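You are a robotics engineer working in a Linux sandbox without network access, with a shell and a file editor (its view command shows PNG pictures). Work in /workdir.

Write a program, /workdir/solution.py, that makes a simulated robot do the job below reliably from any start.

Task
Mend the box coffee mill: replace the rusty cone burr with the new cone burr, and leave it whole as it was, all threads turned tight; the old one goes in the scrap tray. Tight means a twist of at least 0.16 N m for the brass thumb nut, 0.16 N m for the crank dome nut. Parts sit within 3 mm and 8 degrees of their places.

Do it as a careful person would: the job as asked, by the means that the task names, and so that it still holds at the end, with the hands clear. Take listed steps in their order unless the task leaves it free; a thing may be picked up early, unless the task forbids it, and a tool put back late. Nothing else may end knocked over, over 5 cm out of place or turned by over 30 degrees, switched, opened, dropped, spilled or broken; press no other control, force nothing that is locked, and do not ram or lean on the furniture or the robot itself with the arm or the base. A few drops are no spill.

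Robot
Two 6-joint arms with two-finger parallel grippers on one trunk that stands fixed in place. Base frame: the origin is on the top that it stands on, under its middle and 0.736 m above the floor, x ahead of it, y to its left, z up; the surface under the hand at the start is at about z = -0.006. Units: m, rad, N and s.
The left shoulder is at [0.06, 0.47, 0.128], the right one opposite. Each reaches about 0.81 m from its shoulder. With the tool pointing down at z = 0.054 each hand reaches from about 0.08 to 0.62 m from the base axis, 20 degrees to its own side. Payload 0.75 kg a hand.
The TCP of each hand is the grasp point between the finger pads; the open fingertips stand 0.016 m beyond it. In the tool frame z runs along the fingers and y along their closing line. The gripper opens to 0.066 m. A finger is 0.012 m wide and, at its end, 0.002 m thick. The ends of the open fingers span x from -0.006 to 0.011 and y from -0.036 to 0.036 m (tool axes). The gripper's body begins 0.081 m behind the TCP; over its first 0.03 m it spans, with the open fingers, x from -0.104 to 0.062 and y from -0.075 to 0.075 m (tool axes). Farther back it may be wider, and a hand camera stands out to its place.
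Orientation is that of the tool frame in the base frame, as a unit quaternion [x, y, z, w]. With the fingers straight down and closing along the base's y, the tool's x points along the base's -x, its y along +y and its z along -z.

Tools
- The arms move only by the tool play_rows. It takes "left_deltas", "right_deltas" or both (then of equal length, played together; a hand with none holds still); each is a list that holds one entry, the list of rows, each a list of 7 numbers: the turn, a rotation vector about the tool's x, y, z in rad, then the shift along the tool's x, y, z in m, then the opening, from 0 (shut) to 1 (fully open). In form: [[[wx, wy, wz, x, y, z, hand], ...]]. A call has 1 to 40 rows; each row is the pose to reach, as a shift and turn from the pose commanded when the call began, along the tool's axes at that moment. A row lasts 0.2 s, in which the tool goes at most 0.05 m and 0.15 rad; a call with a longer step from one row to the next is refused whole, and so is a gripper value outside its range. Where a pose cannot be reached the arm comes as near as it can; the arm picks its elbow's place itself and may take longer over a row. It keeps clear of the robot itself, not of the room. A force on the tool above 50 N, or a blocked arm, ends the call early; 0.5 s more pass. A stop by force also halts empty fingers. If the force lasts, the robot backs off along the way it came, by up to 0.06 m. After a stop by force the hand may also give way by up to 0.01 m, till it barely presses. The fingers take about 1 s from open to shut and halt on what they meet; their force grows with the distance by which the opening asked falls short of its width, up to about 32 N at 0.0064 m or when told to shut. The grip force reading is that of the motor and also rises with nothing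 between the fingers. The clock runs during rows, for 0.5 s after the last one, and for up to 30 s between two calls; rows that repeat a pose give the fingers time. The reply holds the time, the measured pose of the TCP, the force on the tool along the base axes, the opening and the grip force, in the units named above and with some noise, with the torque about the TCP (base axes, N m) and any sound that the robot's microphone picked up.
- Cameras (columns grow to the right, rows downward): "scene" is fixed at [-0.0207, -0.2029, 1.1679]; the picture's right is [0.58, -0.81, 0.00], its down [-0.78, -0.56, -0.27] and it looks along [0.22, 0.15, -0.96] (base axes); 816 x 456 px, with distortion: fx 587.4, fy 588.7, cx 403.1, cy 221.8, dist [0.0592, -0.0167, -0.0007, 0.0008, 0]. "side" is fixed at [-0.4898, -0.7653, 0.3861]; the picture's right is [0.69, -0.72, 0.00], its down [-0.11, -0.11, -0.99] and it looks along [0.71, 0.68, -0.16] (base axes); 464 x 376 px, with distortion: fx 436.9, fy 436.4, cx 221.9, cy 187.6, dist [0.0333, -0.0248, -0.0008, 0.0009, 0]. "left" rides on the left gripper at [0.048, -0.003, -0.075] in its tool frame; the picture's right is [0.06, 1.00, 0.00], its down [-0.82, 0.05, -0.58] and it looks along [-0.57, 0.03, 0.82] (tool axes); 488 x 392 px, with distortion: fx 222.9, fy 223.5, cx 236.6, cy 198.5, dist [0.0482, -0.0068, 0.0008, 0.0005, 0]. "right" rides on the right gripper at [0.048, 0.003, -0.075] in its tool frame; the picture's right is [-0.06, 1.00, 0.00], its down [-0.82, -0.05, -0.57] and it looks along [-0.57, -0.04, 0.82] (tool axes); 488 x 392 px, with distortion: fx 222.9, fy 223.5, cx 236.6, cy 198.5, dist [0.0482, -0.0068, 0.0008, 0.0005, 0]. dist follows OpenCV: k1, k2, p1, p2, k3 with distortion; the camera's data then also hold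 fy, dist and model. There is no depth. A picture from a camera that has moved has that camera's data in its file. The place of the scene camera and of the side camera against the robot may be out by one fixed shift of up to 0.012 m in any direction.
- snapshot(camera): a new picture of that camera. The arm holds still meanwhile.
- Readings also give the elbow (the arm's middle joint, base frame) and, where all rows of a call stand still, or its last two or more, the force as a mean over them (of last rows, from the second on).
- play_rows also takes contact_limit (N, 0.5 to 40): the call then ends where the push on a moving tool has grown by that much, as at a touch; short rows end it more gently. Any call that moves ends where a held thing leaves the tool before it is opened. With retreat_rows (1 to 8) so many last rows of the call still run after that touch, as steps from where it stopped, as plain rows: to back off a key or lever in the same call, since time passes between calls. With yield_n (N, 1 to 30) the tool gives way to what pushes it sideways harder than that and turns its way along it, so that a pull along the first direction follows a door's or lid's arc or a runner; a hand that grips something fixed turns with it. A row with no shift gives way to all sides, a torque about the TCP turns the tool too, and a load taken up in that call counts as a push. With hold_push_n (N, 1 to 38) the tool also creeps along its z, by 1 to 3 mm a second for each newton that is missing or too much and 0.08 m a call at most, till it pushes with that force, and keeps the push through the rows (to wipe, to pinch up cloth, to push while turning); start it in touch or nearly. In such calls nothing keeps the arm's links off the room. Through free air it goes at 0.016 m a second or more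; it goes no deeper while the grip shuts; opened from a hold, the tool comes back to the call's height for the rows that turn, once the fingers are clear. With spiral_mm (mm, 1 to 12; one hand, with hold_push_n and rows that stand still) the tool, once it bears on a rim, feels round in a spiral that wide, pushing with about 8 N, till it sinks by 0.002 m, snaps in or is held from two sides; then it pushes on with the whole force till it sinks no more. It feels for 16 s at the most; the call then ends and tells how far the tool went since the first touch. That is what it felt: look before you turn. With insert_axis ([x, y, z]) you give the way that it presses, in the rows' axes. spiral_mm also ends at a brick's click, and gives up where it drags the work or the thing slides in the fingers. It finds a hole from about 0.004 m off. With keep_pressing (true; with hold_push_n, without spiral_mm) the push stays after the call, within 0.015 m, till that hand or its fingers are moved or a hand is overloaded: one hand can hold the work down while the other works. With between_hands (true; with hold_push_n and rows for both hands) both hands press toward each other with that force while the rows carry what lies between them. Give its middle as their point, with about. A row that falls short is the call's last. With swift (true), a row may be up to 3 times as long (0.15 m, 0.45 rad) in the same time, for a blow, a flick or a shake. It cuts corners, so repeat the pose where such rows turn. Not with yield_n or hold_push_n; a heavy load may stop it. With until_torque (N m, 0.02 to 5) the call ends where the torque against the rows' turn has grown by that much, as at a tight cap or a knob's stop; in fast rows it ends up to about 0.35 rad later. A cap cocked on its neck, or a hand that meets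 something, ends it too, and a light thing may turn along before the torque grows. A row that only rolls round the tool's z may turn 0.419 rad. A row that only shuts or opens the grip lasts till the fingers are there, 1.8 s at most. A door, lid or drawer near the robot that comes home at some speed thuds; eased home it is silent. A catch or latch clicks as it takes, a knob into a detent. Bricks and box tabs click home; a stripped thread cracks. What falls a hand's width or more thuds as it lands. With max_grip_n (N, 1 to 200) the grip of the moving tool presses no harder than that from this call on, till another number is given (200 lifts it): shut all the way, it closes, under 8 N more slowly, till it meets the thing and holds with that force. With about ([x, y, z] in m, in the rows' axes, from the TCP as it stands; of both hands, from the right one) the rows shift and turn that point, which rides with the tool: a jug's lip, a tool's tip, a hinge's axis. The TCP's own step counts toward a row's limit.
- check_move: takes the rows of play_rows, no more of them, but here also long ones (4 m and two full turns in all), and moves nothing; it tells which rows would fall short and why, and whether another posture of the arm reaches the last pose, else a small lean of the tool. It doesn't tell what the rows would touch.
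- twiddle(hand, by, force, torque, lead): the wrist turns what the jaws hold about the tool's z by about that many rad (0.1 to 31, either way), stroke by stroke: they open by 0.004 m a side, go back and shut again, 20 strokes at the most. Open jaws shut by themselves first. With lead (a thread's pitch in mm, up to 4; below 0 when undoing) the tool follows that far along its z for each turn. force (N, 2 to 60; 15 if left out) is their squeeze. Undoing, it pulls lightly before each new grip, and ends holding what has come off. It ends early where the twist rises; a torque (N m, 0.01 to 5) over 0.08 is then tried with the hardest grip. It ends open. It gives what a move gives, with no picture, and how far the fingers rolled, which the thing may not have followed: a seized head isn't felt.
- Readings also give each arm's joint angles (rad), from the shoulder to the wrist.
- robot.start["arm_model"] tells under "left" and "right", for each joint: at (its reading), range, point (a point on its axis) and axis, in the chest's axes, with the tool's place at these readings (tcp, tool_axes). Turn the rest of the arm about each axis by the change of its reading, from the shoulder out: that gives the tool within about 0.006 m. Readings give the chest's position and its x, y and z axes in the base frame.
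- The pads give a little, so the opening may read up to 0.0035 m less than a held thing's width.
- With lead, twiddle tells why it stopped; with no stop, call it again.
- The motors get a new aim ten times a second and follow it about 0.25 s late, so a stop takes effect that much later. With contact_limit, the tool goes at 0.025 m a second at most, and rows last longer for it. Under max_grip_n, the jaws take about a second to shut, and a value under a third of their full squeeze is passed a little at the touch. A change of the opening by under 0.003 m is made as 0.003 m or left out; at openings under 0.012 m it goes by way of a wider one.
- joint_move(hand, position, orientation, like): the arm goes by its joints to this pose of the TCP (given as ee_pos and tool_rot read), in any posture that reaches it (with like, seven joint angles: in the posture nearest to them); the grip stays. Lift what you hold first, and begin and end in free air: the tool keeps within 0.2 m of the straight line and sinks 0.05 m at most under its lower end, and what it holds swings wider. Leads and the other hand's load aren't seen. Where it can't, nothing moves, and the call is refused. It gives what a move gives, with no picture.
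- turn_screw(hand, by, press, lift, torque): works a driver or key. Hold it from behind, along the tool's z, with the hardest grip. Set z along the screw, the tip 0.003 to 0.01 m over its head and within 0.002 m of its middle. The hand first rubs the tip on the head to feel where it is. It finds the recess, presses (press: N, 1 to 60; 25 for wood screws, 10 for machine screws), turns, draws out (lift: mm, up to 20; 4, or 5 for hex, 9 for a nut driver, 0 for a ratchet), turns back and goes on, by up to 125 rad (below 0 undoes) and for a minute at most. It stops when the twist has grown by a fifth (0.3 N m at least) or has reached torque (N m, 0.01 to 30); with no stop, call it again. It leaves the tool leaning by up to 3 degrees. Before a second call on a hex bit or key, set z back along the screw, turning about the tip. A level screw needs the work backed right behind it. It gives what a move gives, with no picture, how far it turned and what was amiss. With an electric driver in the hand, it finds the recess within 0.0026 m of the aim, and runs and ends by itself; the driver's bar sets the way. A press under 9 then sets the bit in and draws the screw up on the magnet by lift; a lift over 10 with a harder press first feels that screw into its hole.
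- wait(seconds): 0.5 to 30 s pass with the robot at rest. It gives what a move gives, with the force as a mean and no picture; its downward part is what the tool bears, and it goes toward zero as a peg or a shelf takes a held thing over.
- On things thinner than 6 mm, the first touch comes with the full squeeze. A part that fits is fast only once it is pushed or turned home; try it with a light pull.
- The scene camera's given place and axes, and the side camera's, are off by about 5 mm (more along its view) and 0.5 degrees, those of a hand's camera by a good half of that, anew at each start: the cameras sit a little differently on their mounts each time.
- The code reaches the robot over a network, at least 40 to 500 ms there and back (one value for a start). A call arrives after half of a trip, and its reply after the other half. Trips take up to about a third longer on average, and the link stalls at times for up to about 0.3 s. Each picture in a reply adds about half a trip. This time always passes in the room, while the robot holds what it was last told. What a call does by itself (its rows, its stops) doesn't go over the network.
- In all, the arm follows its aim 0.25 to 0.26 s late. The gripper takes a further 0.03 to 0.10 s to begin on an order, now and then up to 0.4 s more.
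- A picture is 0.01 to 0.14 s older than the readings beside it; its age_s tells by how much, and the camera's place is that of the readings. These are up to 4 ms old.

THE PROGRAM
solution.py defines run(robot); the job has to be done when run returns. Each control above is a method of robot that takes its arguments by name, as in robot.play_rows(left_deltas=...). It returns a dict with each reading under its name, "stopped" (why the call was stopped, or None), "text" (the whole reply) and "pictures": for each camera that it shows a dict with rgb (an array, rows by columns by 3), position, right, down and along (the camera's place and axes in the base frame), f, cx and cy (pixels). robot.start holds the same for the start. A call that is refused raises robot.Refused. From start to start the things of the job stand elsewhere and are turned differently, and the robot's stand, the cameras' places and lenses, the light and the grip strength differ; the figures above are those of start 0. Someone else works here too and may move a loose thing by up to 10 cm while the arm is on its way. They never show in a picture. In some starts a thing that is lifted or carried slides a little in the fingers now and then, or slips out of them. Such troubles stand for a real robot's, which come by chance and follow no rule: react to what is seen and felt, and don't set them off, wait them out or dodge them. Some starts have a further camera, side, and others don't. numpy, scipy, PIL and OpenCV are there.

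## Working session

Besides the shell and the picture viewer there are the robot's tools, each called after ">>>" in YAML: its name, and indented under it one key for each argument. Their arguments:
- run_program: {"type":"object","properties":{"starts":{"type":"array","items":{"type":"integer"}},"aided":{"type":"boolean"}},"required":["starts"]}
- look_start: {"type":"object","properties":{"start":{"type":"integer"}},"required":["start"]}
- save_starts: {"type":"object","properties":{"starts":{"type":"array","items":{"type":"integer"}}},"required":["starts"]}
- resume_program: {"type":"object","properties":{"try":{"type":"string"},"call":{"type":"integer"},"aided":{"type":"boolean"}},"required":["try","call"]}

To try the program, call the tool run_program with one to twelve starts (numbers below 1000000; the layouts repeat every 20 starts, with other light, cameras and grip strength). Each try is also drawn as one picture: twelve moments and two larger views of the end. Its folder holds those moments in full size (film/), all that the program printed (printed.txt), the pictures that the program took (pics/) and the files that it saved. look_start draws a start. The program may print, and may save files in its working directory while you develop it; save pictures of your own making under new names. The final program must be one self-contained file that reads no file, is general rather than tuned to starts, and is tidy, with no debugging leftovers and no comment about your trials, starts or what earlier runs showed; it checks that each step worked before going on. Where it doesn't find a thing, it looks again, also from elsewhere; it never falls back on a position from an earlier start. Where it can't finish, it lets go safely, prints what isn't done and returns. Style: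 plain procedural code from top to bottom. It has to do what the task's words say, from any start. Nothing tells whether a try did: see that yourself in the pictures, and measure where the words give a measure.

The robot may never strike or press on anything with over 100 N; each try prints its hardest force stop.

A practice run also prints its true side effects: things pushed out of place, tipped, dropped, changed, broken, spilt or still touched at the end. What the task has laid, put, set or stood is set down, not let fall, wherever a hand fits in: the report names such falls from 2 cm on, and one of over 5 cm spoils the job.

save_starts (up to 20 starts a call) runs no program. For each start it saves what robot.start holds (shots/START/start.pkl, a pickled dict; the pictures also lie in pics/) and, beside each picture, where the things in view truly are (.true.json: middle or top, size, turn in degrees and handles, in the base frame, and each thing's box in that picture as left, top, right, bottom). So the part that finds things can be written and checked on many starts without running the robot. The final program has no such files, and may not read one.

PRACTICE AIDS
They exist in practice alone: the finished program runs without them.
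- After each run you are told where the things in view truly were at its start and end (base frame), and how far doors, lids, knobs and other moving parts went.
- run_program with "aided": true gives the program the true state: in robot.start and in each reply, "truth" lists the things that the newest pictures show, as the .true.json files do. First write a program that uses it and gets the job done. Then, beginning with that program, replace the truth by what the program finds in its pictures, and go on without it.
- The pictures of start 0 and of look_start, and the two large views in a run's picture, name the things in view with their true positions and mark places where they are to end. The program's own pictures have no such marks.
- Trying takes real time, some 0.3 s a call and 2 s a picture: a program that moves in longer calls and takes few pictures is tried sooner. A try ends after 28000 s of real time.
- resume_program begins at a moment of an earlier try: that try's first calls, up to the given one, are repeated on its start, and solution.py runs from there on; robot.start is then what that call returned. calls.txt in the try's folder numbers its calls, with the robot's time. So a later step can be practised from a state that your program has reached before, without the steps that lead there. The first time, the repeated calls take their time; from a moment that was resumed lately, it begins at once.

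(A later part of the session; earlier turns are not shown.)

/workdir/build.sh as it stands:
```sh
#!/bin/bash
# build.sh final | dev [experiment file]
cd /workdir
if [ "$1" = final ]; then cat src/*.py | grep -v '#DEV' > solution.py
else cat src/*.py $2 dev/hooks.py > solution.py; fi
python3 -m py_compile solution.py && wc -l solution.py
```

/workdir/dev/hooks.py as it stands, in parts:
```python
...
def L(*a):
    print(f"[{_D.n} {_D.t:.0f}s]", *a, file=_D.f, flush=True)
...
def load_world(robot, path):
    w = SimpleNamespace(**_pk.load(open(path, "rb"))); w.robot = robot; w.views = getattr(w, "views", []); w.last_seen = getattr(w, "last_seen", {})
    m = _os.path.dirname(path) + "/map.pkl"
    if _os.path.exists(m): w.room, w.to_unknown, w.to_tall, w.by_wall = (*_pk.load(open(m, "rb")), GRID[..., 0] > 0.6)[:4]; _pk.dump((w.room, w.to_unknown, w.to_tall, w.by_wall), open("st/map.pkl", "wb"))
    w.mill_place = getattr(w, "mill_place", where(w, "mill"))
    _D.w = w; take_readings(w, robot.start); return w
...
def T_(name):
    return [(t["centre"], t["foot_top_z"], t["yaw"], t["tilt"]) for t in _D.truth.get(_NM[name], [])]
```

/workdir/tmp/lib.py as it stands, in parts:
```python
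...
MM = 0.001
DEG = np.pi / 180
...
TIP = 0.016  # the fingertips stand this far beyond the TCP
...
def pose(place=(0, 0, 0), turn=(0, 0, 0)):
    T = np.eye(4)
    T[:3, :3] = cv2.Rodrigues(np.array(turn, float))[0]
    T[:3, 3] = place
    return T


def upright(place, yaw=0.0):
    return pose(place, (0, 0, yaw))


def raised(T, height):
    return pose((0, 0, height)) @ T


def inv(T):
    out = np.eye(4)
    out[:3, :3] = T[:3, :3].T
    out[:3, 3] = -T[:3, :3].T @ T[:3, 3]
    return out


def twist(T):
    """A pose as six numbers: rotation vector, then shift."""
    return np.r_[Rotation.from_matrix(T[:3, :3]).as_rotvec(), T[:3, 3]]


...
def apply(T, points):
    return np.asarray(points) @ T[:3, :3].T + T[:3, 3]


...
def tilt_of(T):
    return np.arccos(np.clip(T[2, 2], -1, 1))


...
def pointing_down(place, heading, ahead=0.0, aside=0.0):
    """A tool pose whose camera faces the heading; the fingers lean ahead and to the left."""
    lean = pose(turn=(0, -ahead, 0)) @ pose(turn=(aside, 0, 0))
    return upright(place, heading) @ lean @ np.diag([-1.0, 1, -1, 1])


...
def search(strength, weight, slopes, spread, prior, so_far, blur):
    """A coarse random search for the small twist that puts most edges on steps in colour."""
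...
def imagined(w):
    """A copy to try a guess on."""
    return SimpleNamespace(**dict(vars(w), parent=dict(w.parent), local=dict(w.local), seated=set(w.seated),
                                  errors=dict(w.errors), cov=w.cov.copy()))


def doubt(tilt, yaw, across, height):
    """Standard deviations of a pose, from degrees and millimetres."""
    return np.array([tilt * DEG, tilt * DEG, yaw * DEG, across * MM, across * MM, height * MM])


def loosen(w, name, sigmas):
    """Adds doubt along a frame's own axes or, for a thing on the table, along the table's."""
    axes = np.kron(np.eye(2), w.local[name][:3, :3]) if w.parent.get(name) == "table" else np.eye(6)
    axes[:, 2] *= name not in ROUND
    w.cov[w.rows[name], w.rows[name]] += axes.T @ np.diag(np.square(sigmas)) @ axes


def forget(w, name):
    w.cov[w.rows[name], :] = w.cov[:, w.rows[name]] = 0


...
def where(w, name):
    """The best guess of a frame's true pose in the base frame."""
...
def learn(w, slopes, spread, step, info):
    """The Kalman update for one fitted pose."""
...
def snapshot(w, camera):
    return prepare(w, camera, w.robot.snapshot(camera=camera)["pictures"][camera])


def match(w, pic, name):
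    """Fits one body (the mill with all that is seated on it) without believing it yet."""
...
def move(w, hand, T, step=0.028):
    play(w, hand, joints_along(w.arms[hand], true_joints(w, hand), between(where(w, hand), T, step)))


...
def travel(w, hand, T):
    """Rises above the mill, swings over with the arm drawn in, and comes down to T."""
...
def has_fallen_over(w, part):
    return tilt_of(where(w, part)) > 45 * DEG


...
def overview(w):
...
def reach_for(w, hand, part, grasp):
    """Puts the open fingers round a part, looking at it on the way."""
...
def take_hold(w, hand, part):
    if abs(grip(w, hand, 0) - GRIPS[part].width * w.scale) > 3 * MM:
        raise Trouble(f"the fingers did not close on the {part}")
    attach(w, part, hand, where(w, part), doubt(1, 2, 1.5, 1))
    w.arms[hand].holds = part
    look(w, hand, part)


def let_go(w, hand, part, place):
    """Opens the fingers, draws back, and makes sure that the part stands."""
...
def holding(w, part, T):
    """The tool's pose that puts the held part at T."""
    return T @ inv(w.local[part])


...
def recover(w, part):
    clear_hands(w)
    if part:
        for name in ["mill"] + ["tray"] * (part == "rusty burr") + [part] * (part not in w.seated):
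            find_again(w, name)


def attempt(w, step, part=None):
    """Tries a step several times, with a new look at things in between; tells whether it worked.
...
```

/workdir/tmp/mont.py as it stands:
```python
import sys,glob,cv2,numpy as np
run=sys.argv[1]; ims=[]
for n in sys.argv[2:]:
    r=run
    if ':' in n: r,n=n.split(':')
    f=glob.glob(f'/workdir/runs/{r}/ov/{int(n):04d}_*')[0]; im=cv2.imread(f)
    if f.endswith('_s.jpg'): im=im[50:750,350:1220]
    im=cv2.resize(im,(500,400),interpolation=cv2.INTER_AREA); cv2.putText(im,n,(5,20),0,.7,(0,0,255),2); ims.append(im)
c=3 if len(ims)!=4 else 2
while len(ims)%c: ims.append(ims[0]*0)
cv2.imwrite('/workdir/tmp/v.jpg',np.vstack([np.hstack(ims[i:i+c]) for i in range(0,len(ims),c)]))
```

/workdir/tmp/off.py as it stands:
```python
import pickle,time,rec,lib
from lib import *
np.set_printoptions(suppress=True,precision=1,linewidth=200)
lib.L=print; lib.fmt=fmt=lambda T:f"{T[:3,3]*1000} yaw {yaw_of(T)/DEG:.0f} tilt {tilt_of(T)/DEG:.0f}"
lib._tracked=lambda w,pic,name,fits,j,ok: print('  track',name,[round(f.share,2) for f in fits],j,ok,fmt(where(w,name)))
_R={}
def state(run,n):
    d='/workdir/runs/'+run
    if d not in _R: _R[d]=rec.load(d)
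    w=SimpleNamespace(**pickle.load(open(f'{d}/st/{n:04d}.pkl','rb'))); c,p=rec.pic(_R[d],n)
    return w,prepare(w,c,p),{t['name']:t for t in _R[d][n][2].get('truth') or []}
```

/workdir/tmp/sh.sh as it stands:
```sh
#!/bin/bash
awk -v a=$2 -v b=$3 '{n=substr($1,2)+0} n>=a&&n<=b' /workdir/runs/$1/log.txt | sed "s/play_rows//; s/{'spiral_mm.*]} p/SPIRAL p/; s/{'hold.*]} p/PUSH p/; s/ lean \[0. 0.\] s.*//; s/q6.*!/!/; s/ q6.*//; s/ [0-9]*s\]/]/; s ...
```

```bash
cd /workdir; cat > tmp/sag2.py <<'X'
import glob,re,pickle,sys,os
import off
from off import *
for run in sys.argv[1:]:
    d='/workdir/runs/'+run
    L_=open(d+'/log.txt').read().splitlines()
    for i,l in enumerate(L_):
        m=re.search(r'>> take_hold (\w+) crank',l)
        if m:
            seq=[]
            for k in L_[i+1:i+60]:
                if 'let_go' in k or 'PUSH' in k or 'hold_push' in k: break
                mm=re.match(r'\[(\d+) .*see . crank (OK|NO) (JUMP)?',k)
                if mm: seq.append(int(mm[1]))
            if len(seq)<2: continue
            w0,_,_=state(run,seq[1]); base=w0.local['crank'].copy()
            g=inv(base); tip=apply(g,(0.0035,0,TIP))*1000
            out=[]
            for n in seq[1:3]+seq[3:][-1:]:
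                w,pic,_=state(run,n); res=[]
                for sag in range(0,56,8):
                    v=imagined(w); v.local['crank']=base@pose((0,0,0.007),(0,sag*DEG,0))@pose((0,0,-0.007)); forget(v,'crank'); loosen(v,'crank',doubt(4,4,1.5,1.5))
                    s=match(v,pic,'crank'); learn(v,*s.update); res.append((s.share,twist(inv(base)@v.local['crank'])[1]/DEG,tilt_of(where(v,'crank'))/DEG))
                out.append("%d: %.2f sag %.0f tilt %.0f"%(n,*max(res)))
            print(run,f"{m[1][0]}{'+' if g[0,0]>0 else '-'} x{tip[0]*np.sign(g[0,0]):.1f} z{tip[2]:.1f}",' | '.join(out))
    off._R.clear()
X
cd tmp; export OMP_NUM_THREADS=1; python3 sag2.py 052_start121 052_start129 052_start128 052_start124 > a.txt & python3 sag2.py 050_start113 050_start117 050_start119 045_start77 046_start82 046_start84 > b.txt; wait; cat a.txt b.txt; grep -h "gripper_force" -r /workdir/runs/052_start121/printed.txt | head -2
```

```text
052_start121 l+ x1.5 z4.4 143: 0.82 sag 41 tilt 41
052_start121 l+ x1.4 z1.6 726: 0.46 sag 45 tilt 48 | 728: 0.51 sag -1 tilt 4 | 738: 0.56 sag 38 tilt 27
052_start121 l- x2.8 z3.0 779: 0.63 sag 45 tilt 48 | 781: 0.68 sag 45 tilt 45
052_start121 l- x2.6 z2.1 808: 0.56 sag 34 tilt 36 | 810: 0.71 sag 34 tilt 34
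052_start121 l- x2.7 z3.0 837: 0.64 sag 39 tilt 42 | 839: 0.69 sag 40 tilt 39
052_start121 r+ x-0.6 z2.8 877: 0.56 sag 19 tilt 18 | 879: 0.58 sag 21 tilt 3 | 881: 0.59 sag 25 tilt 7
052_start121 r- x3.0 z2.4 964: 0.51 sag 49 tilt 49 | 966: 0.60 sag 49 tilt 50
052_start121 r+ x0.2 z0.1 993: 0.59 sag 18 tilt 17 | 995: 0.56 sag 21 tilt 9 | 999: 0.60 sag 30 tilt 12
052_start129 r- x1.5 z3.3 134: 0.63 sag 35 tilt 35
052_start129 r- x0.8 z2.0 768: 0.67 sag 29 tilt 29 | 770: 0.69 sag 30 tilt 29
052_start129 r+ x1.1 z1.1 798: 0.51 sag -2 tilt 2 | 800: 0.49 sag -2 tilt 2
052_start128 r+ x0.9 z3.0 130: 0.77 sag -1 tilt 2
052_start128 r+ x-0.6 z1.6 836: 0.53 sag -2 tilt 2 | 838: 0.54 sag -3 tilt 4 | 840: 0.50 sag -1 tilt 1
052_start124 l- x1.8 z0.6 132: 0.66 sag 3 tilt 3
052_start124 l- x2.5 z3.2 737: 0.46 sag -0 tilt 0 | 739: 0.47 sag -0 tilt 0 | 749: 0.49 sag 1 tilt 1
050_start113 r- x1.8 z1.4 151: 0.57 sag 2 tilt 1
050_start113 r- x1.8 z0.4 719: 0.40 sag 3 tilt 3 | 721: 0.26 sag 2 tilt 3 | 723: 0.29 sag 2 tilt 2
050_start117 l- x1.8 z0.8 121: 0.65 sag 2 tilt 2
050_start117 l- x2.2 z2.5 780: 0.39 sag 6 tilt 6 | 782: 0.37 sag 6 tilt 6 | 788: 0.31 sag 6 tilt 3
050_start117 l- x2.8 z1.7 823: 0.40 sag -0 tilt 1 | 825: 0.37 sag -0 tilt 1 | 829: 0.37 sag -0 tilt 1
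050_start117 r+ x-0.8 z-0.1 894: 0.71 sag 3 tilt 3
050_start117 r+ x-0.0 z-1.3 913: 0.53 sag 1 tilt 3 | 915: 0.54 sag 1 tilt 2 | 925: 0.52 sag 0 tilt 2
050_start119 r+ x1.1 z0.0 172: 0.78 sag -1 tilt 1
050_start119 r+ x0.8 z-0.1 850: 0.48 sag -4 tilt 3 | 852: 0.46 sag -4 tilt 1
045_start77 l+ x1.4 z0.8 125: 0.82 sag -2 tilt 1
045_start77 l+ x0.8 z-1.1 834: 0.58 sag 46 tilt 47 | 836: 0.53 sag 1 tilt 1 | 842: 0.49 sag -3 tilt 3
046_start82 l+ x0.8 z7.6 129: 0.71 sag 51 tilt 51
046_start82 l+ x1.1 z-0.2 709: 0.56 sag -2 tilt 4 | 711: 0.54 sag -2 tilt 1 | 721: 0.58 sag 43 tilt 45
046_start84 l- x2.1 z0.5 128: 0.64 sag 2 tilt 2
046_start84 l- x3.2 z4.3 665: 0.44 sag -0 tilt 1 | 667: 0.45 sag -0 tilt 1 | 669: 0.41 sag -0 tilt 1
```

```bash
cd /workdir; cat > dev/e17.py <<'X'
def run(robot):
    w = load_world(robot, "/workdir/runs/052_start121/st/0712.pkl")
    overview(w)
    hand, part = "left", "crank"
    spot = lambda yaw: upright((0.38, 0.36, where(w, "table")[2, 3]), yaw * DEG)
    trials = [(0, 1.5, 6.5), (0, 1.5, 3), (0, 3.5, 3), (0, -0.5, 3), (0, 1.5, 3, 25), (0, 5.5, 3), (0, 1.5, 6.5), (180, 1.5, 6.5), (180, 1.5, 3), (180, 3.5, 3), (180, 5.5, 3), (180, -0.5, 3), (180, 3.5, 3, 25), (180, 3.5, 3)]
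    for i, (side, dx, z, *sk) in enumerate(trials):
        try:
            grasp = upright((0, 0, z * MM), (side + sum(sk)) * DEG) @ pointing_down((0, 0, 0), 0) @ pose((-dx * MM, 0, 4 * MM - TIP))
            if i == 0: grasp = upright((0, 0, 0), np.pi) @ grasp
            reach_for(w, hand, part, grasp); take_hold(w, hand, part)
            tip = apply(inv(w.local[part]), (0.0, 0, TIP)) * 1000
            travel(w, hand, pointing_down((0.3, 0.2, 0.24), -0.5))
            snapshot(w, hand); a = T_(part)
            nxt = trials[min(i + 1, len(trials) - 1)][0]
            travel(w, hand, holding(w, part, raised(spot(nxt), 0.1)))
            snapshot(w, hand)
            L("RESULT", side, dx, z, sk, tip, a[0][3] if a else None, T_(part)[0][3] if T_(part) else None)
            move(w, hand, holding(w, part, raised(spot(nxt), -0.002)), 0.008)
            let_go(w, hand, part, "table")
        except Trouble as t:
            L("TROUBLE", t); recover(w, part)
X
./build.sh dev dev/e17.py
```

```text
2033 solution.py
```

>>> resume_program:
  try: "052_start121"
  call: 712
  aided: true

```text
start 121: the program ran to its end; ended at 1931 s after 340 calls; force stops 0; side effects: none; picture: runs/053_start121/film.png
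truly, at the start (base frame, m): new cone burr middle [0.175, -0.179, 0.014], turned -164.0 degrees; ring burr middle [0.236, -0.037, 0.11], turned -95.0 degrees; bean hopper middle [0.236, -0.037, 0.129], turned -50.0 degrees; mill crank middle [0.188, -0.033, 0.192], turned 175.0 degrees; brass thumb nut middle [0.186, 0.023, 0.135], turned 175.0 degrees; brass thumb nut middle [0.286, -0.098, 0.134], turned -168.0 degrees; crank dome nut middle [0.236, -0.037, 0.194], turned -95.0 degrees; rusty cone burr middle [0.236, -0.037, 0.114], turned -95.0 degrees; scrap top [0.343, 0.215, 0.001], turned -115.0 degrees; box coffee mill middle [0.236, -0.037, 0.096], turned -95.0 degrees; coffee mill leaflet middle [0.462, -0.353, 0.136], turned -99.0 degrees; box mill drawer middle [0.221, -0.036, 0.028], slid to 0.0 (shut 0.0, open 0.079); scrap tray middle [0.343, 0.215, 0.011], turned -115.0 degrees; burr card middle [0.2, -0.315, -0.001], turned -95.0 degrees; water flask middle [0.01, 0.124, 0.04], turned -104.0 degrees
truly, at the end (base frame, m): new cone burr middle [0.234, -0.039, 0.114], turned 176.0 degrees; ring burr middle [0.236, -0.04, 0.11], turned -94.0 degrees; bean hopper middle [0.235, -0.039, 0.129], turned -49.0 degrees; mill crank middle [0.339, 0.366, 0.018], turned 168.0 degrees; brass thumb nut middle [0.183, 0.02, 0.132], turned 57.0 degrees; brass thumb nut middle [0.286, -0.098, 0.133], turned 14.0 degrees; crank dome nut middle [0.013, -0.183, 0.007], turned -69.0 degrees; rusty cone burr middle [0.348, 0.213, 0.018], turned -55.0 degrees; scrap top [0.343, 0.215, 0.001], turned -115.0 degrees; scrap tray middle [0.343, 0.215, 0.011], turned -115.0 degrees; coffee mill leaflet middle [0.462, -0.353, 0.136], turned -99.0 degrees; burr card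 middle [0.2, -0.315, -0.001], turned -95.0 degrees; box coffee mill middle [0.235, -0.039, 0.096], turned -94.0 degrees; box mill drawer middle [0.219, -0.038, 0.028], slid to 0.0 (shut 0.0, open 0.079); water flask middle [0.01, 0.124, 0.04], turned -104.0 degrees
truly, parts that move: box mill drawer slides from 0 (shut) to 79 (open) mm: 0 at the start, 0 to 0 on the way, 0 at the end
```

```bash
cd /workdir; grep "RESULT\|TROUBLE" runs/053_start121/log.txt | cut -c1-160
```

```text
[17 1497s] RESULT 0 1.5 6.5 [] [-1.8 -0.1  0.9] 49 50
[36 1530s] RESULT 0 1.5 3 [] [ 1.6 -0.   0.6] 37 38
[56 1557s] RESULT 0 3.5 3 [] [3.  0.  0.9] 38 39
[77 1585s] RESULT 0 -0.5 3 [] [-1.   0.   1.3] 41 43
[97 1615s] RESULT 0 1.5 3 [25] [2.  0.9 2.2] 9 10
[119 1645s] RESULT 0 5.5 3 [] [ 6.1 -0.1  0.7] 33 33
[138 1677s] RESULT 0 1.5 6.5 [] [ 1.  -0.1  3.7] 33 35
[158 1710s] RESULT 180 1.5 6.5 [] [-1.  -0.1  0.5] 52 54
[186 1745s] RESULT 180 1.5 3 [] [-2.6 -0.2 -0. ] 30 33
[217 1781s] RESULT 180 3.5 3 [] [-7.4  0.2  3.4] 31 40
[246 1816s] RESULT 180 5.5 3 [] [-7.6  0.2  2.3] 44 51
[277 1853s] RESULT 180 -0.5 3 [] [-3.2 -0.   0.9] 25 28
[305 1887s] RESULT 180 3.5 3 [25] [-5.2 -1.9  2.5] 30 31
[336 1924s] RESULT 180 3.5 3 [] [-6.9  0.4  2. ] 42 50
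```

```bash
cd /workdir; cat > dev/e18.py <<'X'
_ways = ways_to_grip
def ways_to_grip(w, part, anyhow=False):
    ways = _ways(w, part, anyhow)
    if part == "crank" and not has_fallen_over(w, part):
        ways = [upright((0, 0, 4.5 * MM), np.pi / 2) @ way for way in ways]
    return ways
def run(robot):
    w = load_world(robot, RUN)
    for i in range(4):
        if not attempt(w, fit_part, "crank"): break
        L("RESULT on", T_("crank"))
        if not attempt(w, put_aside, "crank"): break
        L("RESULT off", T_("crank"))
RUN = "/workdir/runs/052_start121/st/0712.pkl"
X
./build.sh dev dev/e18.py
```

```text
2025 solution.py
```

>>> resume_program:
  try: "052_start121"
  call: 712
  aided: true

```text
start 121: the program ran to its end; ended at 1939 s after 321 calls; force stops 0; side effects: none; picture: runs/054_start121/film.png
truly, at the start (base frame, m): new cone burr middle [0.175, -0.179, 0.014], turned -164.0 degrees; ring burr middle [0.236, -0.037, 0.11], turned -95.0 degrees; bean hopper middle [0.236, -0.037, 0.129], turned -50.0 degrees; mill crank middle [0.188, -0.033, 0.192], turned 175.0 degrees; brass thumb nut middle [0.186, 0.023, 0.135], turned 175.0 degrees; brass thumb nut middle [0.286, -0.098, 0.134], turned -168.0 degrees; crank dome nut middle [0.236, -0.037, 0.194], turned -95.0 degrees; rusty cone burr middle [0.236, -0.037, 0.114], turned -95.0 degrees; scrap top [0.343, 0.215, 0.001], turned -115.0 degrees; box coffee mill middle [0.236, -0.037, 0.096], turned -95.0 degrees; coffee mill leaflet middle [0.462, -0.353, 0.136], turned -99.0 degrees; box mill drawer middle [0.221, -0.036, 0.028], slid to 0.0 (shut 0.0, open 0.079); scrap tray middle [0.343, 0.215, 0.011], turned -115.0 degrees; burr card middle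 [0.2, -0.315, -0.001], turned -95.0 degrees; water flask middle [0.01, 0.124, 0.04], turned -104.0 degrees
truly, at the end (base frame, m): new cone burr middle [0.235, -0.039, 0.114], turned 176.0 degrees; ring burr middle [0.236, -0.04, 0.11], turned -94.0 degrees; bean hopper middle [0.235, -0.039, 0.129], turned -49.0 degrees; mill crank middle [0.093, -0.22, 0.018], turned -91.0 degrees; brass thumb nut middle [0.183, 0.02, 0.132], turned 57.0 degrees; brass thumb nut middle [0.287, -0.098, 0.133], turned 14.0 degrees; crank dome nut middle [0.013, -0.183, 0.007], turned -69.0 degrees; rusty cone burr middle [0.348, 0.213, 0.018], turned -55.0 degrees; scrap top [0.343, 0.215, 0.001], turned -115.0 degrees; box mill drawer middle [0.219, -0.038, 0.028], slid to 0.0 (shut 0.0, open 0.079); burr card middle [0.2, -0.315, -0.001], turned -95.0 degrees; box coffee mill middle [0.235, -0.039, 0.096], turned -94.0 degrees; water flask middle [0.01, 0.124, 0.04], turned -104.0 degrees; scrap tray middle [0.343, 0.215, 0.011], turned -115.0 degrees; coffee mill leaflet middle [0.462, -0.353, 0.136], turned -99.0 degrees
truly, parts that move: box mill drawer slides from 0 (shut) to 79 (open) mm: 0 at the start, 0 to 0 on the way, 0 at the end
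Trouble: the fingers did not close on the crank
```

```bash
cd /workdir; grep "RESULT\|TROUBLE\|plan\|spiral\|take_hold" runs/054_start121/log.txt | cut -c1-130; grep "see . crank" runs/054_start121/log.txt | sed 's/  */ /g' | cut -c1-150 | head -70
```

```text
[2 1466s] plan crank mill left cost 11.6 other 17.2 heading 152 lean 0 (array([ 1.3,  0.1,  2.2, -0. ,  0.8, -2.4]), np.float64(0.
[20 1491s] >> take_hold left crank
[35 1514s] RESULT on [([0.186, -0.036, 0.188], [0.161, 0.214], 176.0, 6)]
[37 1521s] plan crank table right cost 13.4 other 13.9 heading 86 lean 0 (array([ 1.2,  0.4,  1.2, -0.1,  1.6, -0.3]), np.float64(
[50 1538s] >> take_hold right crank
[68 1562s] RESULT off [([0.095, -0.219, 0.018], [-0.003, 0.038], -90.0, 0)]
[71 1572s] plan crank mill right cost 10.6 other 29.2 heading 180 lean 0 (array([ 1.5,  0.1,  2.2, -0. ,  0.8, -1.7]), np.float64(
[89 1595s] >> take_hold right crank
[106 1634s]   . play_rows r 2 [0. 0. 0. 0. 0. 0.] {'spiral_mm': 3, 'hold_push_n': 4, 'insert_axis': [0.022329460363047265, 0.02722
[110 1638s] RESULT on [([0.186, -0.036, 0.188], [0.161, 0.214], 176.0, 6)]
[112 1644s] plan crank table left cost 14.0 other 18.0 heading -93 lean 0 (array([ 1.3,  0.7,  0.6, -0.1,  1.8, -0.4]), np.float64
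[127 1663s] >> take_hold left crank
[145 1685s] RESULT off [([0.137, 0.2, 0.018], [-0.003, 0.038], 150.0, 0)]
[147 1692s] plan crank mill left cost 15.3 other 25.9 heading -119 lean 0 (array([ 1.2,  0.1,  2.2, -0. ,  0.8, -0.9]), np.float64
[161 1709s] >> take_hold left crank
[185 1736s] RESULT on [([0.186, -0.036, 0.188], [0.161, 0.214], 176.0, 6)]
[187 1742s] plan crank table left cost 17.8 other 18.0 heading -94 lean 0 (array([ 1.3,  0.7,  0.6, -0.1,  1.8, -0.4]), np.float64
[204 1764s] >> take_hold left crank
[206 1767s] TROUBLE the fingers did not close on the crank ['attempt', 'put_aside', 'pick_up', 'take_hold']
[215 1792s] plan crank table right cost 17.6 other 23.4 heading 88 lean 0 (array([ 1.2,  0.4,  1.2, -0. ,  1.6, -0.3]), np.float64
[232 1812s] >> take_hold right crank
[250 1835s] RESULT off [([0.094, -0.218, 0.018], [-0.003, 0.038], -91.0, 0)]
[253 1846s] plan crank mill right cost 14.2 other 30.9 heading 179 lean 0 (array([ 1.5,  0.1,  2.2, -0. ,  0.8, -1.7]), np.float64
[267 1866s] >> take_hold right crank
[283 1888s] RESULT on [([0.186, -0.036, 0.188], [0.161, 0.214], 176.0, 6)]
[285 1894s] plan crank table right cost 23.2 other 23.7 heading 87 lean 0 (array([ 1.2,  0.4,  1.2, -0. ,  1.5, -0.3]), np.float64
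[303 1915s] >> take_hold right crank
[321 1939s] RESULT off [([0.093, -0.22, 0.018], [-0.003, 0.038], -91.0, 0)]
[5 1478s] see l crank OK 0.47 chi 1.4 [161.3 161.8 -4.9] yaw 62.0 lean [0. 0.] | est-true [-0.2 2.1 -2.4] tyaw 62.0 ttilt 0
[7 1480s] see l crank OK 0.37 chi 0.7 [161. 161.5 -5.1] yaw 62.1 lean [0. 0.] | est-true [-0.6 1.8 -2.6] tyaw 62.0 ttilt 0
[13 1485s] see l crank OK 0.40 chi 1.3 [160.6 161.4 -5.5] yaw 62.2 lean [0. 0.] | est-true [-1.1 1.7 -3. ] tyaw 62.0 ttilt 0
[23 1494s] see l crank OK 0.42 chi 1.6 [159.7 160.4 -5.9] yaw 61.7 lean [ 0. -1.1] | est-true [-0.7 2.1 -2.6] tyaw 62.0 ttilt 0
[25 1501s] see l crank OK 0.68 chi 0.7 rel -0.2d [ 1.7 -1.3 53.1] tilt 8.7 | est-true [ 1.1 1.5 -3.5] tyaw 177.0 ttilt 9
[27 1504s] see l crank OK 0.64 chi 0.4 rel 0.3d [ 0.3 -1.2 26.9] tilt 5.7 | est-true [ 2.1 1.3 -3.8] tyaw 177.0 ttilt 6
[29 1505s] see l crank OK 0.67 chi 0.2 rel 0.1d [ 0.1 -0.3 29.8] tilt 4.2 | est-true [ 2. 2. -3.3] tyaw 177.0 ttilt 4
[32 1511s] see l crank OK 0.58 chi 1.6 rel -0.6d [-0.2 -2.1 -1.6] tilt 4.0 | est-true [ 1.5 2.5 -4.1] tyaw 176.0 ttilt 3
[35 1514s] see l crank OK 0.52 chi 3.0 rel -0.4d [ 0.6 -1.2 -1.1] tilt 3.8 | est-true [ 1.7 1.7 -3.1] tyaw 176.0 ttilt 6
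[39 1528s] see r crank OK 0.51 chi 2.0 rel 0.1d [ 0.6 -0.7 0.1] tilt 4.7 | est-true [ 1.4 2.3 -2.5] tyaw 176.0 ttilt 6
[41 1530s] see r crank OK 0.48 chi 1.2 rel 0.2d [ 0.6 -0.6 0.3] tilt 4.8 | est-true [ 1. 2. -2.4] tyaw 176.0 ttilt 6
[46 1534s] see r crank OK 0.51 chi 1.0 rel 0.3d [ 0.6 -0.5 -0.1] tilt 4.7 | est-true [ 0.9 2.3 -2.7] tyaw 176.0 ttilt 6
[53 1540s] see r crank OK 0.53 chi 0.7 rel 0.3d [ 0.5 -0.1 -0.3] tilt 4.6 | est-true [ 0.9 2.8 -2.8] tyaw 176.0 ttilt 6
[61 1553s] see r crank OK 0.43 chi 1.2 [ 95.1 -170.6 90. ] yaw -89.9 lean [ 0.7 -0.4] | est-true [ 2.4 1.4 -1.9] tyaw -91.0 ttilt 2
[68 1562s] see r crank OK 0.37 chi 0.7 [ 97.5 -170.3 -3.5] yaw -90.5 lean [-0. -0.] | est-true [ 2.1 0.9 -1. ] tyaw -90.0 ttilt 0
[74 1582s] see r crank OK 0.46 chi 0.9 [ 97.7 -170.4 -3.8] yaw -90.3 lean [-0. -0.] | est-true [ 2.4 0.8 -1.3] tyaw -90.0 ttilt 0
[76 1584s] see r crank OK 0.34 chi 0.4 [ 97.8 -170.5 -3.9] yaw -90.4 lean [-0. -0.] | est-true [ 2.4 0.7 -1.4] tyaw -90.0 ttilt 0
[83 1590s] see r crank OK 0.29 chi 1.0 [ 97.3 -170.2 -4.1] yaw -90.2 lean [-0. -0.] | est-true [ 2.1 1. -1.6] tyaw -90.0 ttilt 0
[91 1597s] see r crank OK 0.27 chi 1.3 [ 96. -169.2 -4.6] yaw -89.6 lean [0.1 0.7] | est-true [ 1.4 1.2 -1.6] tyaw -90.0 ttilt 0
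[93 1603s] see r crank OK 0.52 chi 1.2 rel 0.1d [ 1.2 -1.4 42.8] tilt 1.1 | est-true [ 0.6 3. -3.3] tyaw 176.0 ttilt 2
[95 1605s] see r crank OK 0.52 chi 0.5 rel 0.2d [-0.3 1.4 30.3] tilt 0.2 | est-true [ 1.7 2.2 -3.2] tyaw 176.0 ttilt 1
[97 1607s] see r crank OK 0.51 chi 0.3 rel -0.1d [-0.9 -0.7 30. ] tilt 0.8 | est-true [ 1.2 2.7 -3.4] tyaw 176.0 ttilt 1
[99 1608s] see r crank OK 0.53 chi 0.3 rel -0.1d [-0.6 0.2 30.2] tilt 0.6 | est-true [ 1.7 2.5 -3.3] tyaw 176.0 ttilt 1
[101 1613s] see r crank OK 0.54 chi 1.4 rel 0.4d [0.3 1.2 6.6] tilt 0.9 | est-true [ 1.3 2.1 -3.1] tyaw 176.0 ttilt 3
[103 1614s] see r crank OK 0.52 chi 0.6 rel 0.2d [ 0.4 1.3 12.7] tilt 0.6 | est-true [ 1.6 2.1 -3.1] tyaw 176.0 ttilt 2
[105 1616s] see r crank OK 0.52 chi 0.4 rel -0.4d [ 0.6 -0.3 12.5] tilt 0.5 | est-true [ 1.9 2.1 -2.6] tyaw 175.0 ttilt 2
[107 1634s] see r crank OK 0.49 chi 0.8 rel 1.0d [ 0.2 0.6 -1.4] tilt 2.4 | est-true [ 1.1 2.1 -2.7] tyaw 177.0 ttilt 2
[110 1638s] see r crank OK 0.50 chi 2.3 rel 1.2d [ 0.4 0.4 -1.6] tilt 3.3 | est-true [ 1.6 2.4 -3. ] tyaw 176.0 ttilt 6
[114 1651s] see l crank OK 0.51 chi 3.1 rel 0.4d [ 0.5 -0.4 -0. ] tilt 4.7 | est-true [ 1.5 1.9 -2.4] tyaw 176.0 ttilt 6
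[116 1653s] see l crank OK 0.55 chi 1.8 rel 0.2d [ 0.5 -0.5 -0.1] tilt 4.9 | est-true [ 1.5 1.7 -2.7] tyaw 176.0 ttilt 6
[122 1658s] see l crank OK 0.61 chi 1.0 rel 0.2d [ 0.6 -0.6 -0.5] tilt 4.9 | est-true [ 1.4 1.3 -3.1] tyaw 176.0 ttilt 6
[130 1666s] see l crank OK 0.60 chi 0.6 rel 0.2d [ 0.4 -0.7 -0.6] tilt 4.7 | est-true [ 1.3 1.3 -3. ] tyaw 176.0 ttilt 6
[138 1677s] see l crank OK 0.73 chi 1.3 [174.9 182. 89.2] yaw 149.8 lean [0.1 0.2] | est-true [ 0.5 2.1 -2.4] tyaw 150.0 ttilt 2
[145 1685s] see l crank OK 0.48 chi 0.7 [177.9 178.5 -3.8] yaw 150.5 lean [-0. 0.] | est-true [-0.8 2.1 -1.3] tyaw 150.0 ttilt 0
[149 1699s] see l crank OK 0.54 chi 0.6 [178. 178.5 -4.1] yaw 150.6 lean [-0. 0.] | est-true [-0.6 2. -1.6] tyaw 150.0 ttilt 0
[151 1700s] see l crank OK 0.48 chi 0.7 [177.9 178.4 -4.2] yaw 150.6 lean [-0. 0.] | est-true [-0.7 1.9 -1.7] tyaw 150.0 ttilt 0
[157 1705s] see l crank OK 0.58 chi 1.7 [177.6 177.6 -4.6] yaw 150.4 lean [-0. 0.] | est-true [-1. 1.1 -2.1] tyaw 150.0 ttilt 0
[164 1711s] see l crank OK 0.58 chi 2.6 [180.2 175.4 -5.6] yaw 149.8 lean [ 0.7 -0.8] | est-true [ 0.1 1.2 -2.3] tyaw 150.0 ttilt 0
[166 1716s] see l crank OK 0.68 chi 0.6 rel -0.1d [ 1.6 1.6 46.3] tilt 7.7 | est-true [ 1.7 1.5 -2.9] tyaw 177.0 ttilt 8
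[168 1718s] see l crank OK 0.65 chi 0.4 rel -0.1d [ 1. -3.7 29.7] tilt 6.1 | est-true [ 2.1 1.6 -2.8] tyaw 176.0 ttilt 7
[170 1720s] see l crank OK 0.67 chi 0.5 rel 0.1d [ 0.3 -1.3 28.4] tilt 5.9 | est-true [ 2.2 1.7 -2.9] tyaw 177.0 ttilt 7
[172 1721s] see l crank OK 0.68 chi 0.3 rel -0.0d [ 0.8 -0.7 30.6] tilt 4.2 | est-true [ 2. 1. -3.3] tyaw 177.0 ttilt 5
[174 1723s] see l crank OK 0.67 chi 0.1 rel 0.3d [-0.1 -2.3 27.9] tilt 5.6 | est-true [ 1.7 1.6 -3.3] tyaw 177.0 ttilt 6
[176 1724s] see l crank OK 0.67 chi 0.1 rel 0.0d [ 0.9 -0.1 29.8] tilt 4.5 | est-true [ 1.7 1.6 -3.4] tyaw 177.0 ttilt 5
[178 1726s] see l crank OK 0.67 chi 0.1 rel -0.4d [-1.2 -1.3 28.2] tilt 5.6 | est-true [ 1.7 1.2 -3. ] tyaw 176.0 ttilt 6
[182 1732s] see l crank OK 0.59 chi 0.6 rel -0.4d [ 0.4 -1.4 -1. ] tilt 4.5 | est-true [ 2.2 1.7 -3.2] tyaw 176.0 ttilt 5
[185 1736s] see l crank OK 0.52 chi 2.9 rel -0.5d [ 0.7 -1. -0.9] tilt 3.9 | est-true [ 1.9 1.8 -2.7] tyaw 176.0 ttilt 6
[189 1750s] see l crank OK 0.54 chi 0.5 rel -0.4d [ 0.7 -1. -1.1] tilt 3.9 | est-true [ 1.9 1.8 -2.9] tyaw 176.0 ttilt 6
[191 1752s] see l crank OK 0.55 chi 0.5 rel -0.4d [ 0.7 -1. -0.9] tilt 4.1 | est-true [ 1.6 1.9 -2.8] tyaw 176.0 ttilt 6
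[199 1759s] see l crank OK 0.56 chi 0.9 rel -0.3d [ 0.7 -1. -1.1] tilt 4.2 | est-true [ 1.3 1.9 -3.1] tyaw 176.0 ttilt 6
[213 1786s] see r crank OK 0.54 chi 1.3 rel 1.5d [0.1 0.1 0.1] tilt 1.7 | est-true [2.5 0.7 0.2] tyaw 176.0 ttilt 6
[217 1798s] see r crank OK 0.51 chi 2.5 rel 0.7d [ 0.3 0.1 -1.2] tilt 3.3 | est-true [ 1.7 1.8 -2.6] tyaw 176.0 ttilt 6
[219 1800s] see r crank OK 0.47 chi 0.6 rel 0.7d [ 0.4 0.1 -1. ] tilt 3.6 | est-true [ 1.4 1.7 -2.6] tyaw 176.0 ttilt 6
[226 1806s] see r crank OK 0.48 chi 1.7 rel 0.6d [ 0.5 0.1 -0.8] tilt 4.0 | est-true [ 0.9 2.4 -2.8] tyaw 176.0 ttilt 6
[235 1814s] see r crank OK 0.51 chi 0.5 rel 0.7d [ 0.6 0.1 -1. ] tilt 4.2 | est-true [ 0.9 2.5 -3. ] tyaw 176.0 ttilt 6
[243 1827s] see r crank OK 0.44 chi 1.0 [ 92.9 -172.9 87.9] yaw -89.4 lean [ 0.5 -0.5] | est-true [ 1.6 1.2 -2. ] tyaw -90.0 ttilt 2
[250 1835s] see r crank OK 0.37 chi 0.8 [ 96.7 -169.6 -3.6] yaw -90.8 lean [-0. -0.] | est-true [ 2. 0.6 -1.1] tyaw -91.0 ttilt 0
[256 1856s] see r crank OK 0.45 chi 0.9 [ 97.1 -169.5 -3.9] yaw -90.8 lean [-0. -0.] | est-true [ 2.4 0.7 -1.4] tyaw -91.0 ttilt 0
[258 1858s] see r crank OK 0.34 chi 0.6 [ 97. -169.7 -3.8] yaw -90.9 lean [-0. -0.] | est-true [ 2.3 0.5 -1.3] tyaw -91.0 ttilt 0
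[265 1864s] see r crank OK 0.28 chi 0.9 [ 96.8 -169.5 -3.9] yaw -90.7 lean [-0. -0.] | est-true [ 2.2 0.7 -1.4] tyaw -91.0 ttilt 0
[270 1868s] see r crank OK 0.26 chi 1.3 [ 96.6 -167.8 -4.6] yaw -90.6 lean [0.1 0.6] | est-true [ 2.2 0.7 -1.6] tyaw -91.0 ttilt 0
[272 1875s] see r crank OK 0.52 chi 1.2 rel 0.2d [-0.1 -1.7 42.3] tilt 1.3 | est-true [ 1.1 2.4 -2.8] tyaw 176.0 ttilt 2
[274 1877s] see r crank OK 0.52 chi 0.6 rel 0.1d [ 0.4 1.2 29.5] tilt 0.6 | est-true [ 1.6 3. -2.6] tyaw 176.0 ttilt 1
[276 1878s] see r crank OK 0.54 chi 0.5 rel 0.1d [ 0.2 0.9 29.3] tilt 0.8 | est-true [ 1.5 2.9 -2.7] tyaw 176.0 ttilt 1
[278 1880s] see r crank OK 0.53 chi 0.5 rel 0.1d [-0.2 0.2 29.4] tilt 1.2 | est-true [ 1.2 3.2 -2.6] tyaw 176.0 ttilt 1
[280 1884s] see r crank OK 0.52 chi 0.7 rel 0.2d [-0.4 0.1 -1.7] tilt 1.4 | est-true [ 0.6 3.2 -2.6] tyaw 176.0 ttilt 1
[283 1888s] see r crank OK 0.48 chi 2.0 rel 1.2d [ 0.3 0.6 -2.1] tilt 2.8 | est-true [ 1.4 1.9 -2.7] tyaw 176.0 ttilt 6
[287 1900s] see r crank OK 0.49 chi 1.1 rel 1.0d [ 0.4 0.5 -2.1] tilt 3.0 | est-true [ 1.6 2.1 -3. ] tyaw 176.0 ttilt 6
[289 1902s] see r crank OK 0.47 chi 0.8 rel 1.0d [ 0.4 0.4 -1.8] tilt 3.2 | est-true [ 1.1 1.8 -2.9] tyaw 176.0 ttilt 6
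[298 1910s] see r crank OK 0.47 chi 1.9 rel 0.8d [ 0.5 0.3 -1.3] tilt 3.8 | est-true [ 0.9 2.1 -2.9] tyaw 176.0 ttilt 6
```

```bash
cd /workdir; tmp/sh.sh 054_start121 191 207 | cut -c1-125; tmp/sh.sh 054_start121 7 23 | cut -c1-125; python3 tmp/mont.py 054_start121 23 27 91 97 199 130
```

```text
[191] see l mill OK 0.64 chi 0.5 [236. -36.8 -5.4] yaw -3.9
[191] see l crank OK 0.55 chi 0.5 rel -0.4d [ 0.7 -1. -0.9] tilt 4.1 | est-true [ 1.6 1.9 -2.8] tyaw 176.0 ttilt 6
[192] . l 1 [ 0.2 2.1 0.3 -0.2 5.1 17.8] p [231.1 -40.5 213.8] F [-0.5, 1.2, 2.9] Tz 0.01 w 0.0439
[193] . l 4 [ 1. 1.1 -0.6 -0.4 -1.2 18.4] p [229.9 -42. 198.2] F [-1.7, 5.2, 4.0] Tz -0.01 w 0.0439
[194] . l 1 [-0.9 0.1 0.3 2.6 1.6 -6.8] p [229.8 -41.7 198.3] F [3.6, -15.3, 11.3] Tz 0.09 w 0.0439
[195] . l 1 [-0.5 0.1 0.2 -0.2 1.9 -0.7] p [230.7 -40.1 198.4] F [1.4, -8.3, 10.8] Tz -0.04 w 0.0442
[196] . l 1 [-0.6 -1.5 -0.4 -2.5 1.4 -7.8] p [233.1 -41.7 199.3] F [4.1, -13.6, 5.8] Tz -0.03 w 0.0442
[197] . l 1 [ 1.3 1.4 0.4 1.1 -3.3 9.1] p [232. -40.5 198.6] F [-2.5, 6.6, -2.4] Tz 0.0 w 0.0439
[198] . l 1 [ 0.3 0.3 0.3 -0.3 -0.5 3.5] p [231.7 -40.2 198.4] F [4.0, -11.4, 14.1] Tz 0.02 w 0.0439
[199] see l mill OK 0.58 chi 0.6 [235.8 -36.8 -5.4] yaw -3.9
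[199] see l crank OK 0.56 chi 0.9 rel -0.3d [ 0.7 -1. -1.1] tilt 4.2 | est-true [ 1.3 1.9 -3.1] tyaw 176.0 ttilt 6
[200] . l 1 [ -0.5 -1.8 -0.6 -2.4 0.6 -11.6] p [231.3 -42.2 202.3] F [-3.5, 14.3, -5.6] Tz -0.07 w 0.0439
[201] . l 1 [ 0.3 1.7 0.1 3. -0. 6.8] p [232.2 -39.8 199.7] F [-1.0, 3.0, 1.6] Tz 0.02 w 0.0439
[202] . l 1 [ 0.6 -0. 0.6 -1.8 -1.7 3.6] p [232.2 -40. 198.3] F [-3.5, 10.9, -1.3] Tz 0.02 w 0.0439
[203] . l 1 [ 0.3 -0.1 -0.2 -0.5 -0.9 0.3] p [232.2 -40.2 198.3] F [-4.7, 16.3, -1.5] Tz -0.03 w 0.0439
[204] . l 1 [ 0. -0.7 -0.1 -0. -0.9 -5.8] p [231.3 -40.6 198. ] F [3.7, -7.7, 9.2] Tz -0.05 w 0.0442
[204] >> take_hold left crank
[205] . l 1 [ -0.9 -1.6 0. -0.2 0.8 -13.8] p [231.6 -42.1 200.3] F [4.9, -14.4, 3.7] Tz -0.03 w 0.0439
[206] . l 2 [0. 0. 0. 0. 0. 0.] p [231.1 -40.8 204.7] F [1.7, -3.7, -3.6] Tz -0.04 w 0.0056
[206] TROUBLE the fingers did not close on the crank ['attempt', 'put_aside', 'pick_up', 'take_hold']
[206] >> recover crank
[206] >> clear_hands
[207] . l 2 [0. 0. 0. 0. 0. 0.] p [231.1 -40.9 204.7] F [2.6, -7.6, 2.5] Tz 0.01 w 0.0198
[7] see l crank OK 0.37 chi 0.7 [161. 161.5 -5.1] yaw 62.1 lean [0. 0.] | est-true [-0.6 1.8 -2.6] tyaw 62.0 ttilt 0
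[8] . l 1 [-0. 0.3 0.7 1.1 -0.1 20. ] p [156.6 161.3 37.8] F [0.8, -1.0, 3.4] Tz 0.03 w 0.0442
[9] . l 3 [ 0. -0. 0. 1.2 1.5 16.6] p [156.9 158.2 23.7] F [-0.3, 0.6, 12.5] Tz 0.03 w 0.0446
[10] . l 1 [-1. 1.2 -0.1 5.5 4.9 -8.2] p [157.9 155.9 25.1] F [-1.5, 2.9, -2.2] Tz 0.01 w 0.0442
[11] . l 1 [ 1.4 -1.5 -0. -4.4 -4.5 6.6] p [157.4 157.2 23.8] F [1.8, 0.4, 2.7] Tz 0.06 w 0.0442
[12] . l 1 [ 0.4 -0.4 0. -0.7 -0.7 2.1] p [157.4 157.4 23.7] F [-1.2, 2.6, 8.4] Tz -0.05 w 0.0439
[13] see l crank OK 0.40 chi 1.3 [160.6 161.4 -5.5] yaw 62.2 lean [0. 0.] | est-true [-1.1 1.7 -3. ] tyaw 62.0 ttilt 0
[14] . l 1 [-0.4 0.1 -0.4 0.9 2.2 -3. ] p [157.2 157.5 23.6] F [0.1, 0.0, 1.1] Tz -0.05 w 0.0442
[15] . l 1 [-1. 1.3 0. -1. -0.9 -0.8] p [157.2 157.7 23.8] F [1.0, -2.9, 6.8] Tz 0.0 w 0.0446
[16] . l 1 [-0.1 -0.2 0.1 1.6 2.2 -1.6] p [157.2 157.7 23.9] F [0.6, 2.3, 3.4] Tz 0.02 w 0.0446
[17] . l 1 [ 0.4 -0.5 -0. -1.1 -0.9 2.7] p [157.2 157.7 23.8] F [-2.0, 3.5, 6.5] Tz 0.01 w 0.0442
[18] . l 1 [-0. -0.1 0. 0. 0.4 -0.6] p [157.2 157.7 23.8] F [-1.8, 4.3, 6.2] Tz -0.01 w 0.0442
[19] . l 1 [ 0. -0.1 0. -0.3 0. -0.2] p [157.3 157.8 24. ] F [-1.5, 3.9, 1.4] Tz -0.06 w 0.0442
[20] . l 1 [ 0.4 -0.5 -0.2 -1. -0.8 3.2] p [157.3 157.5 23.7] F [-2.0, 6.4, 11.0] Tz 0.03 w 0.0442
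[20] >> take_hold left crank
[21] . l 1 [ -1.5 1.5 0.2 3.8 4.3 -11.4] p [157.5 157.1 24.1] F [1.1, -1.1, -5.2] Tz -0.06 w 0.0442
[22] . l 2 [0. 0. 0. 0. 0. 0.] p [157.5 156.8 24.6] F [2.1, -2.7, 0.9] Tz -0.01 w 0.0221
[23] see l crank OK 0.42 chi 1.6 [159.7 160.4 -5.9] yaw 61.7 lean [ 0. -1.1] | est-true [-0.7 2.1 -2.6] tyaw 62.0 ttilt 0
```

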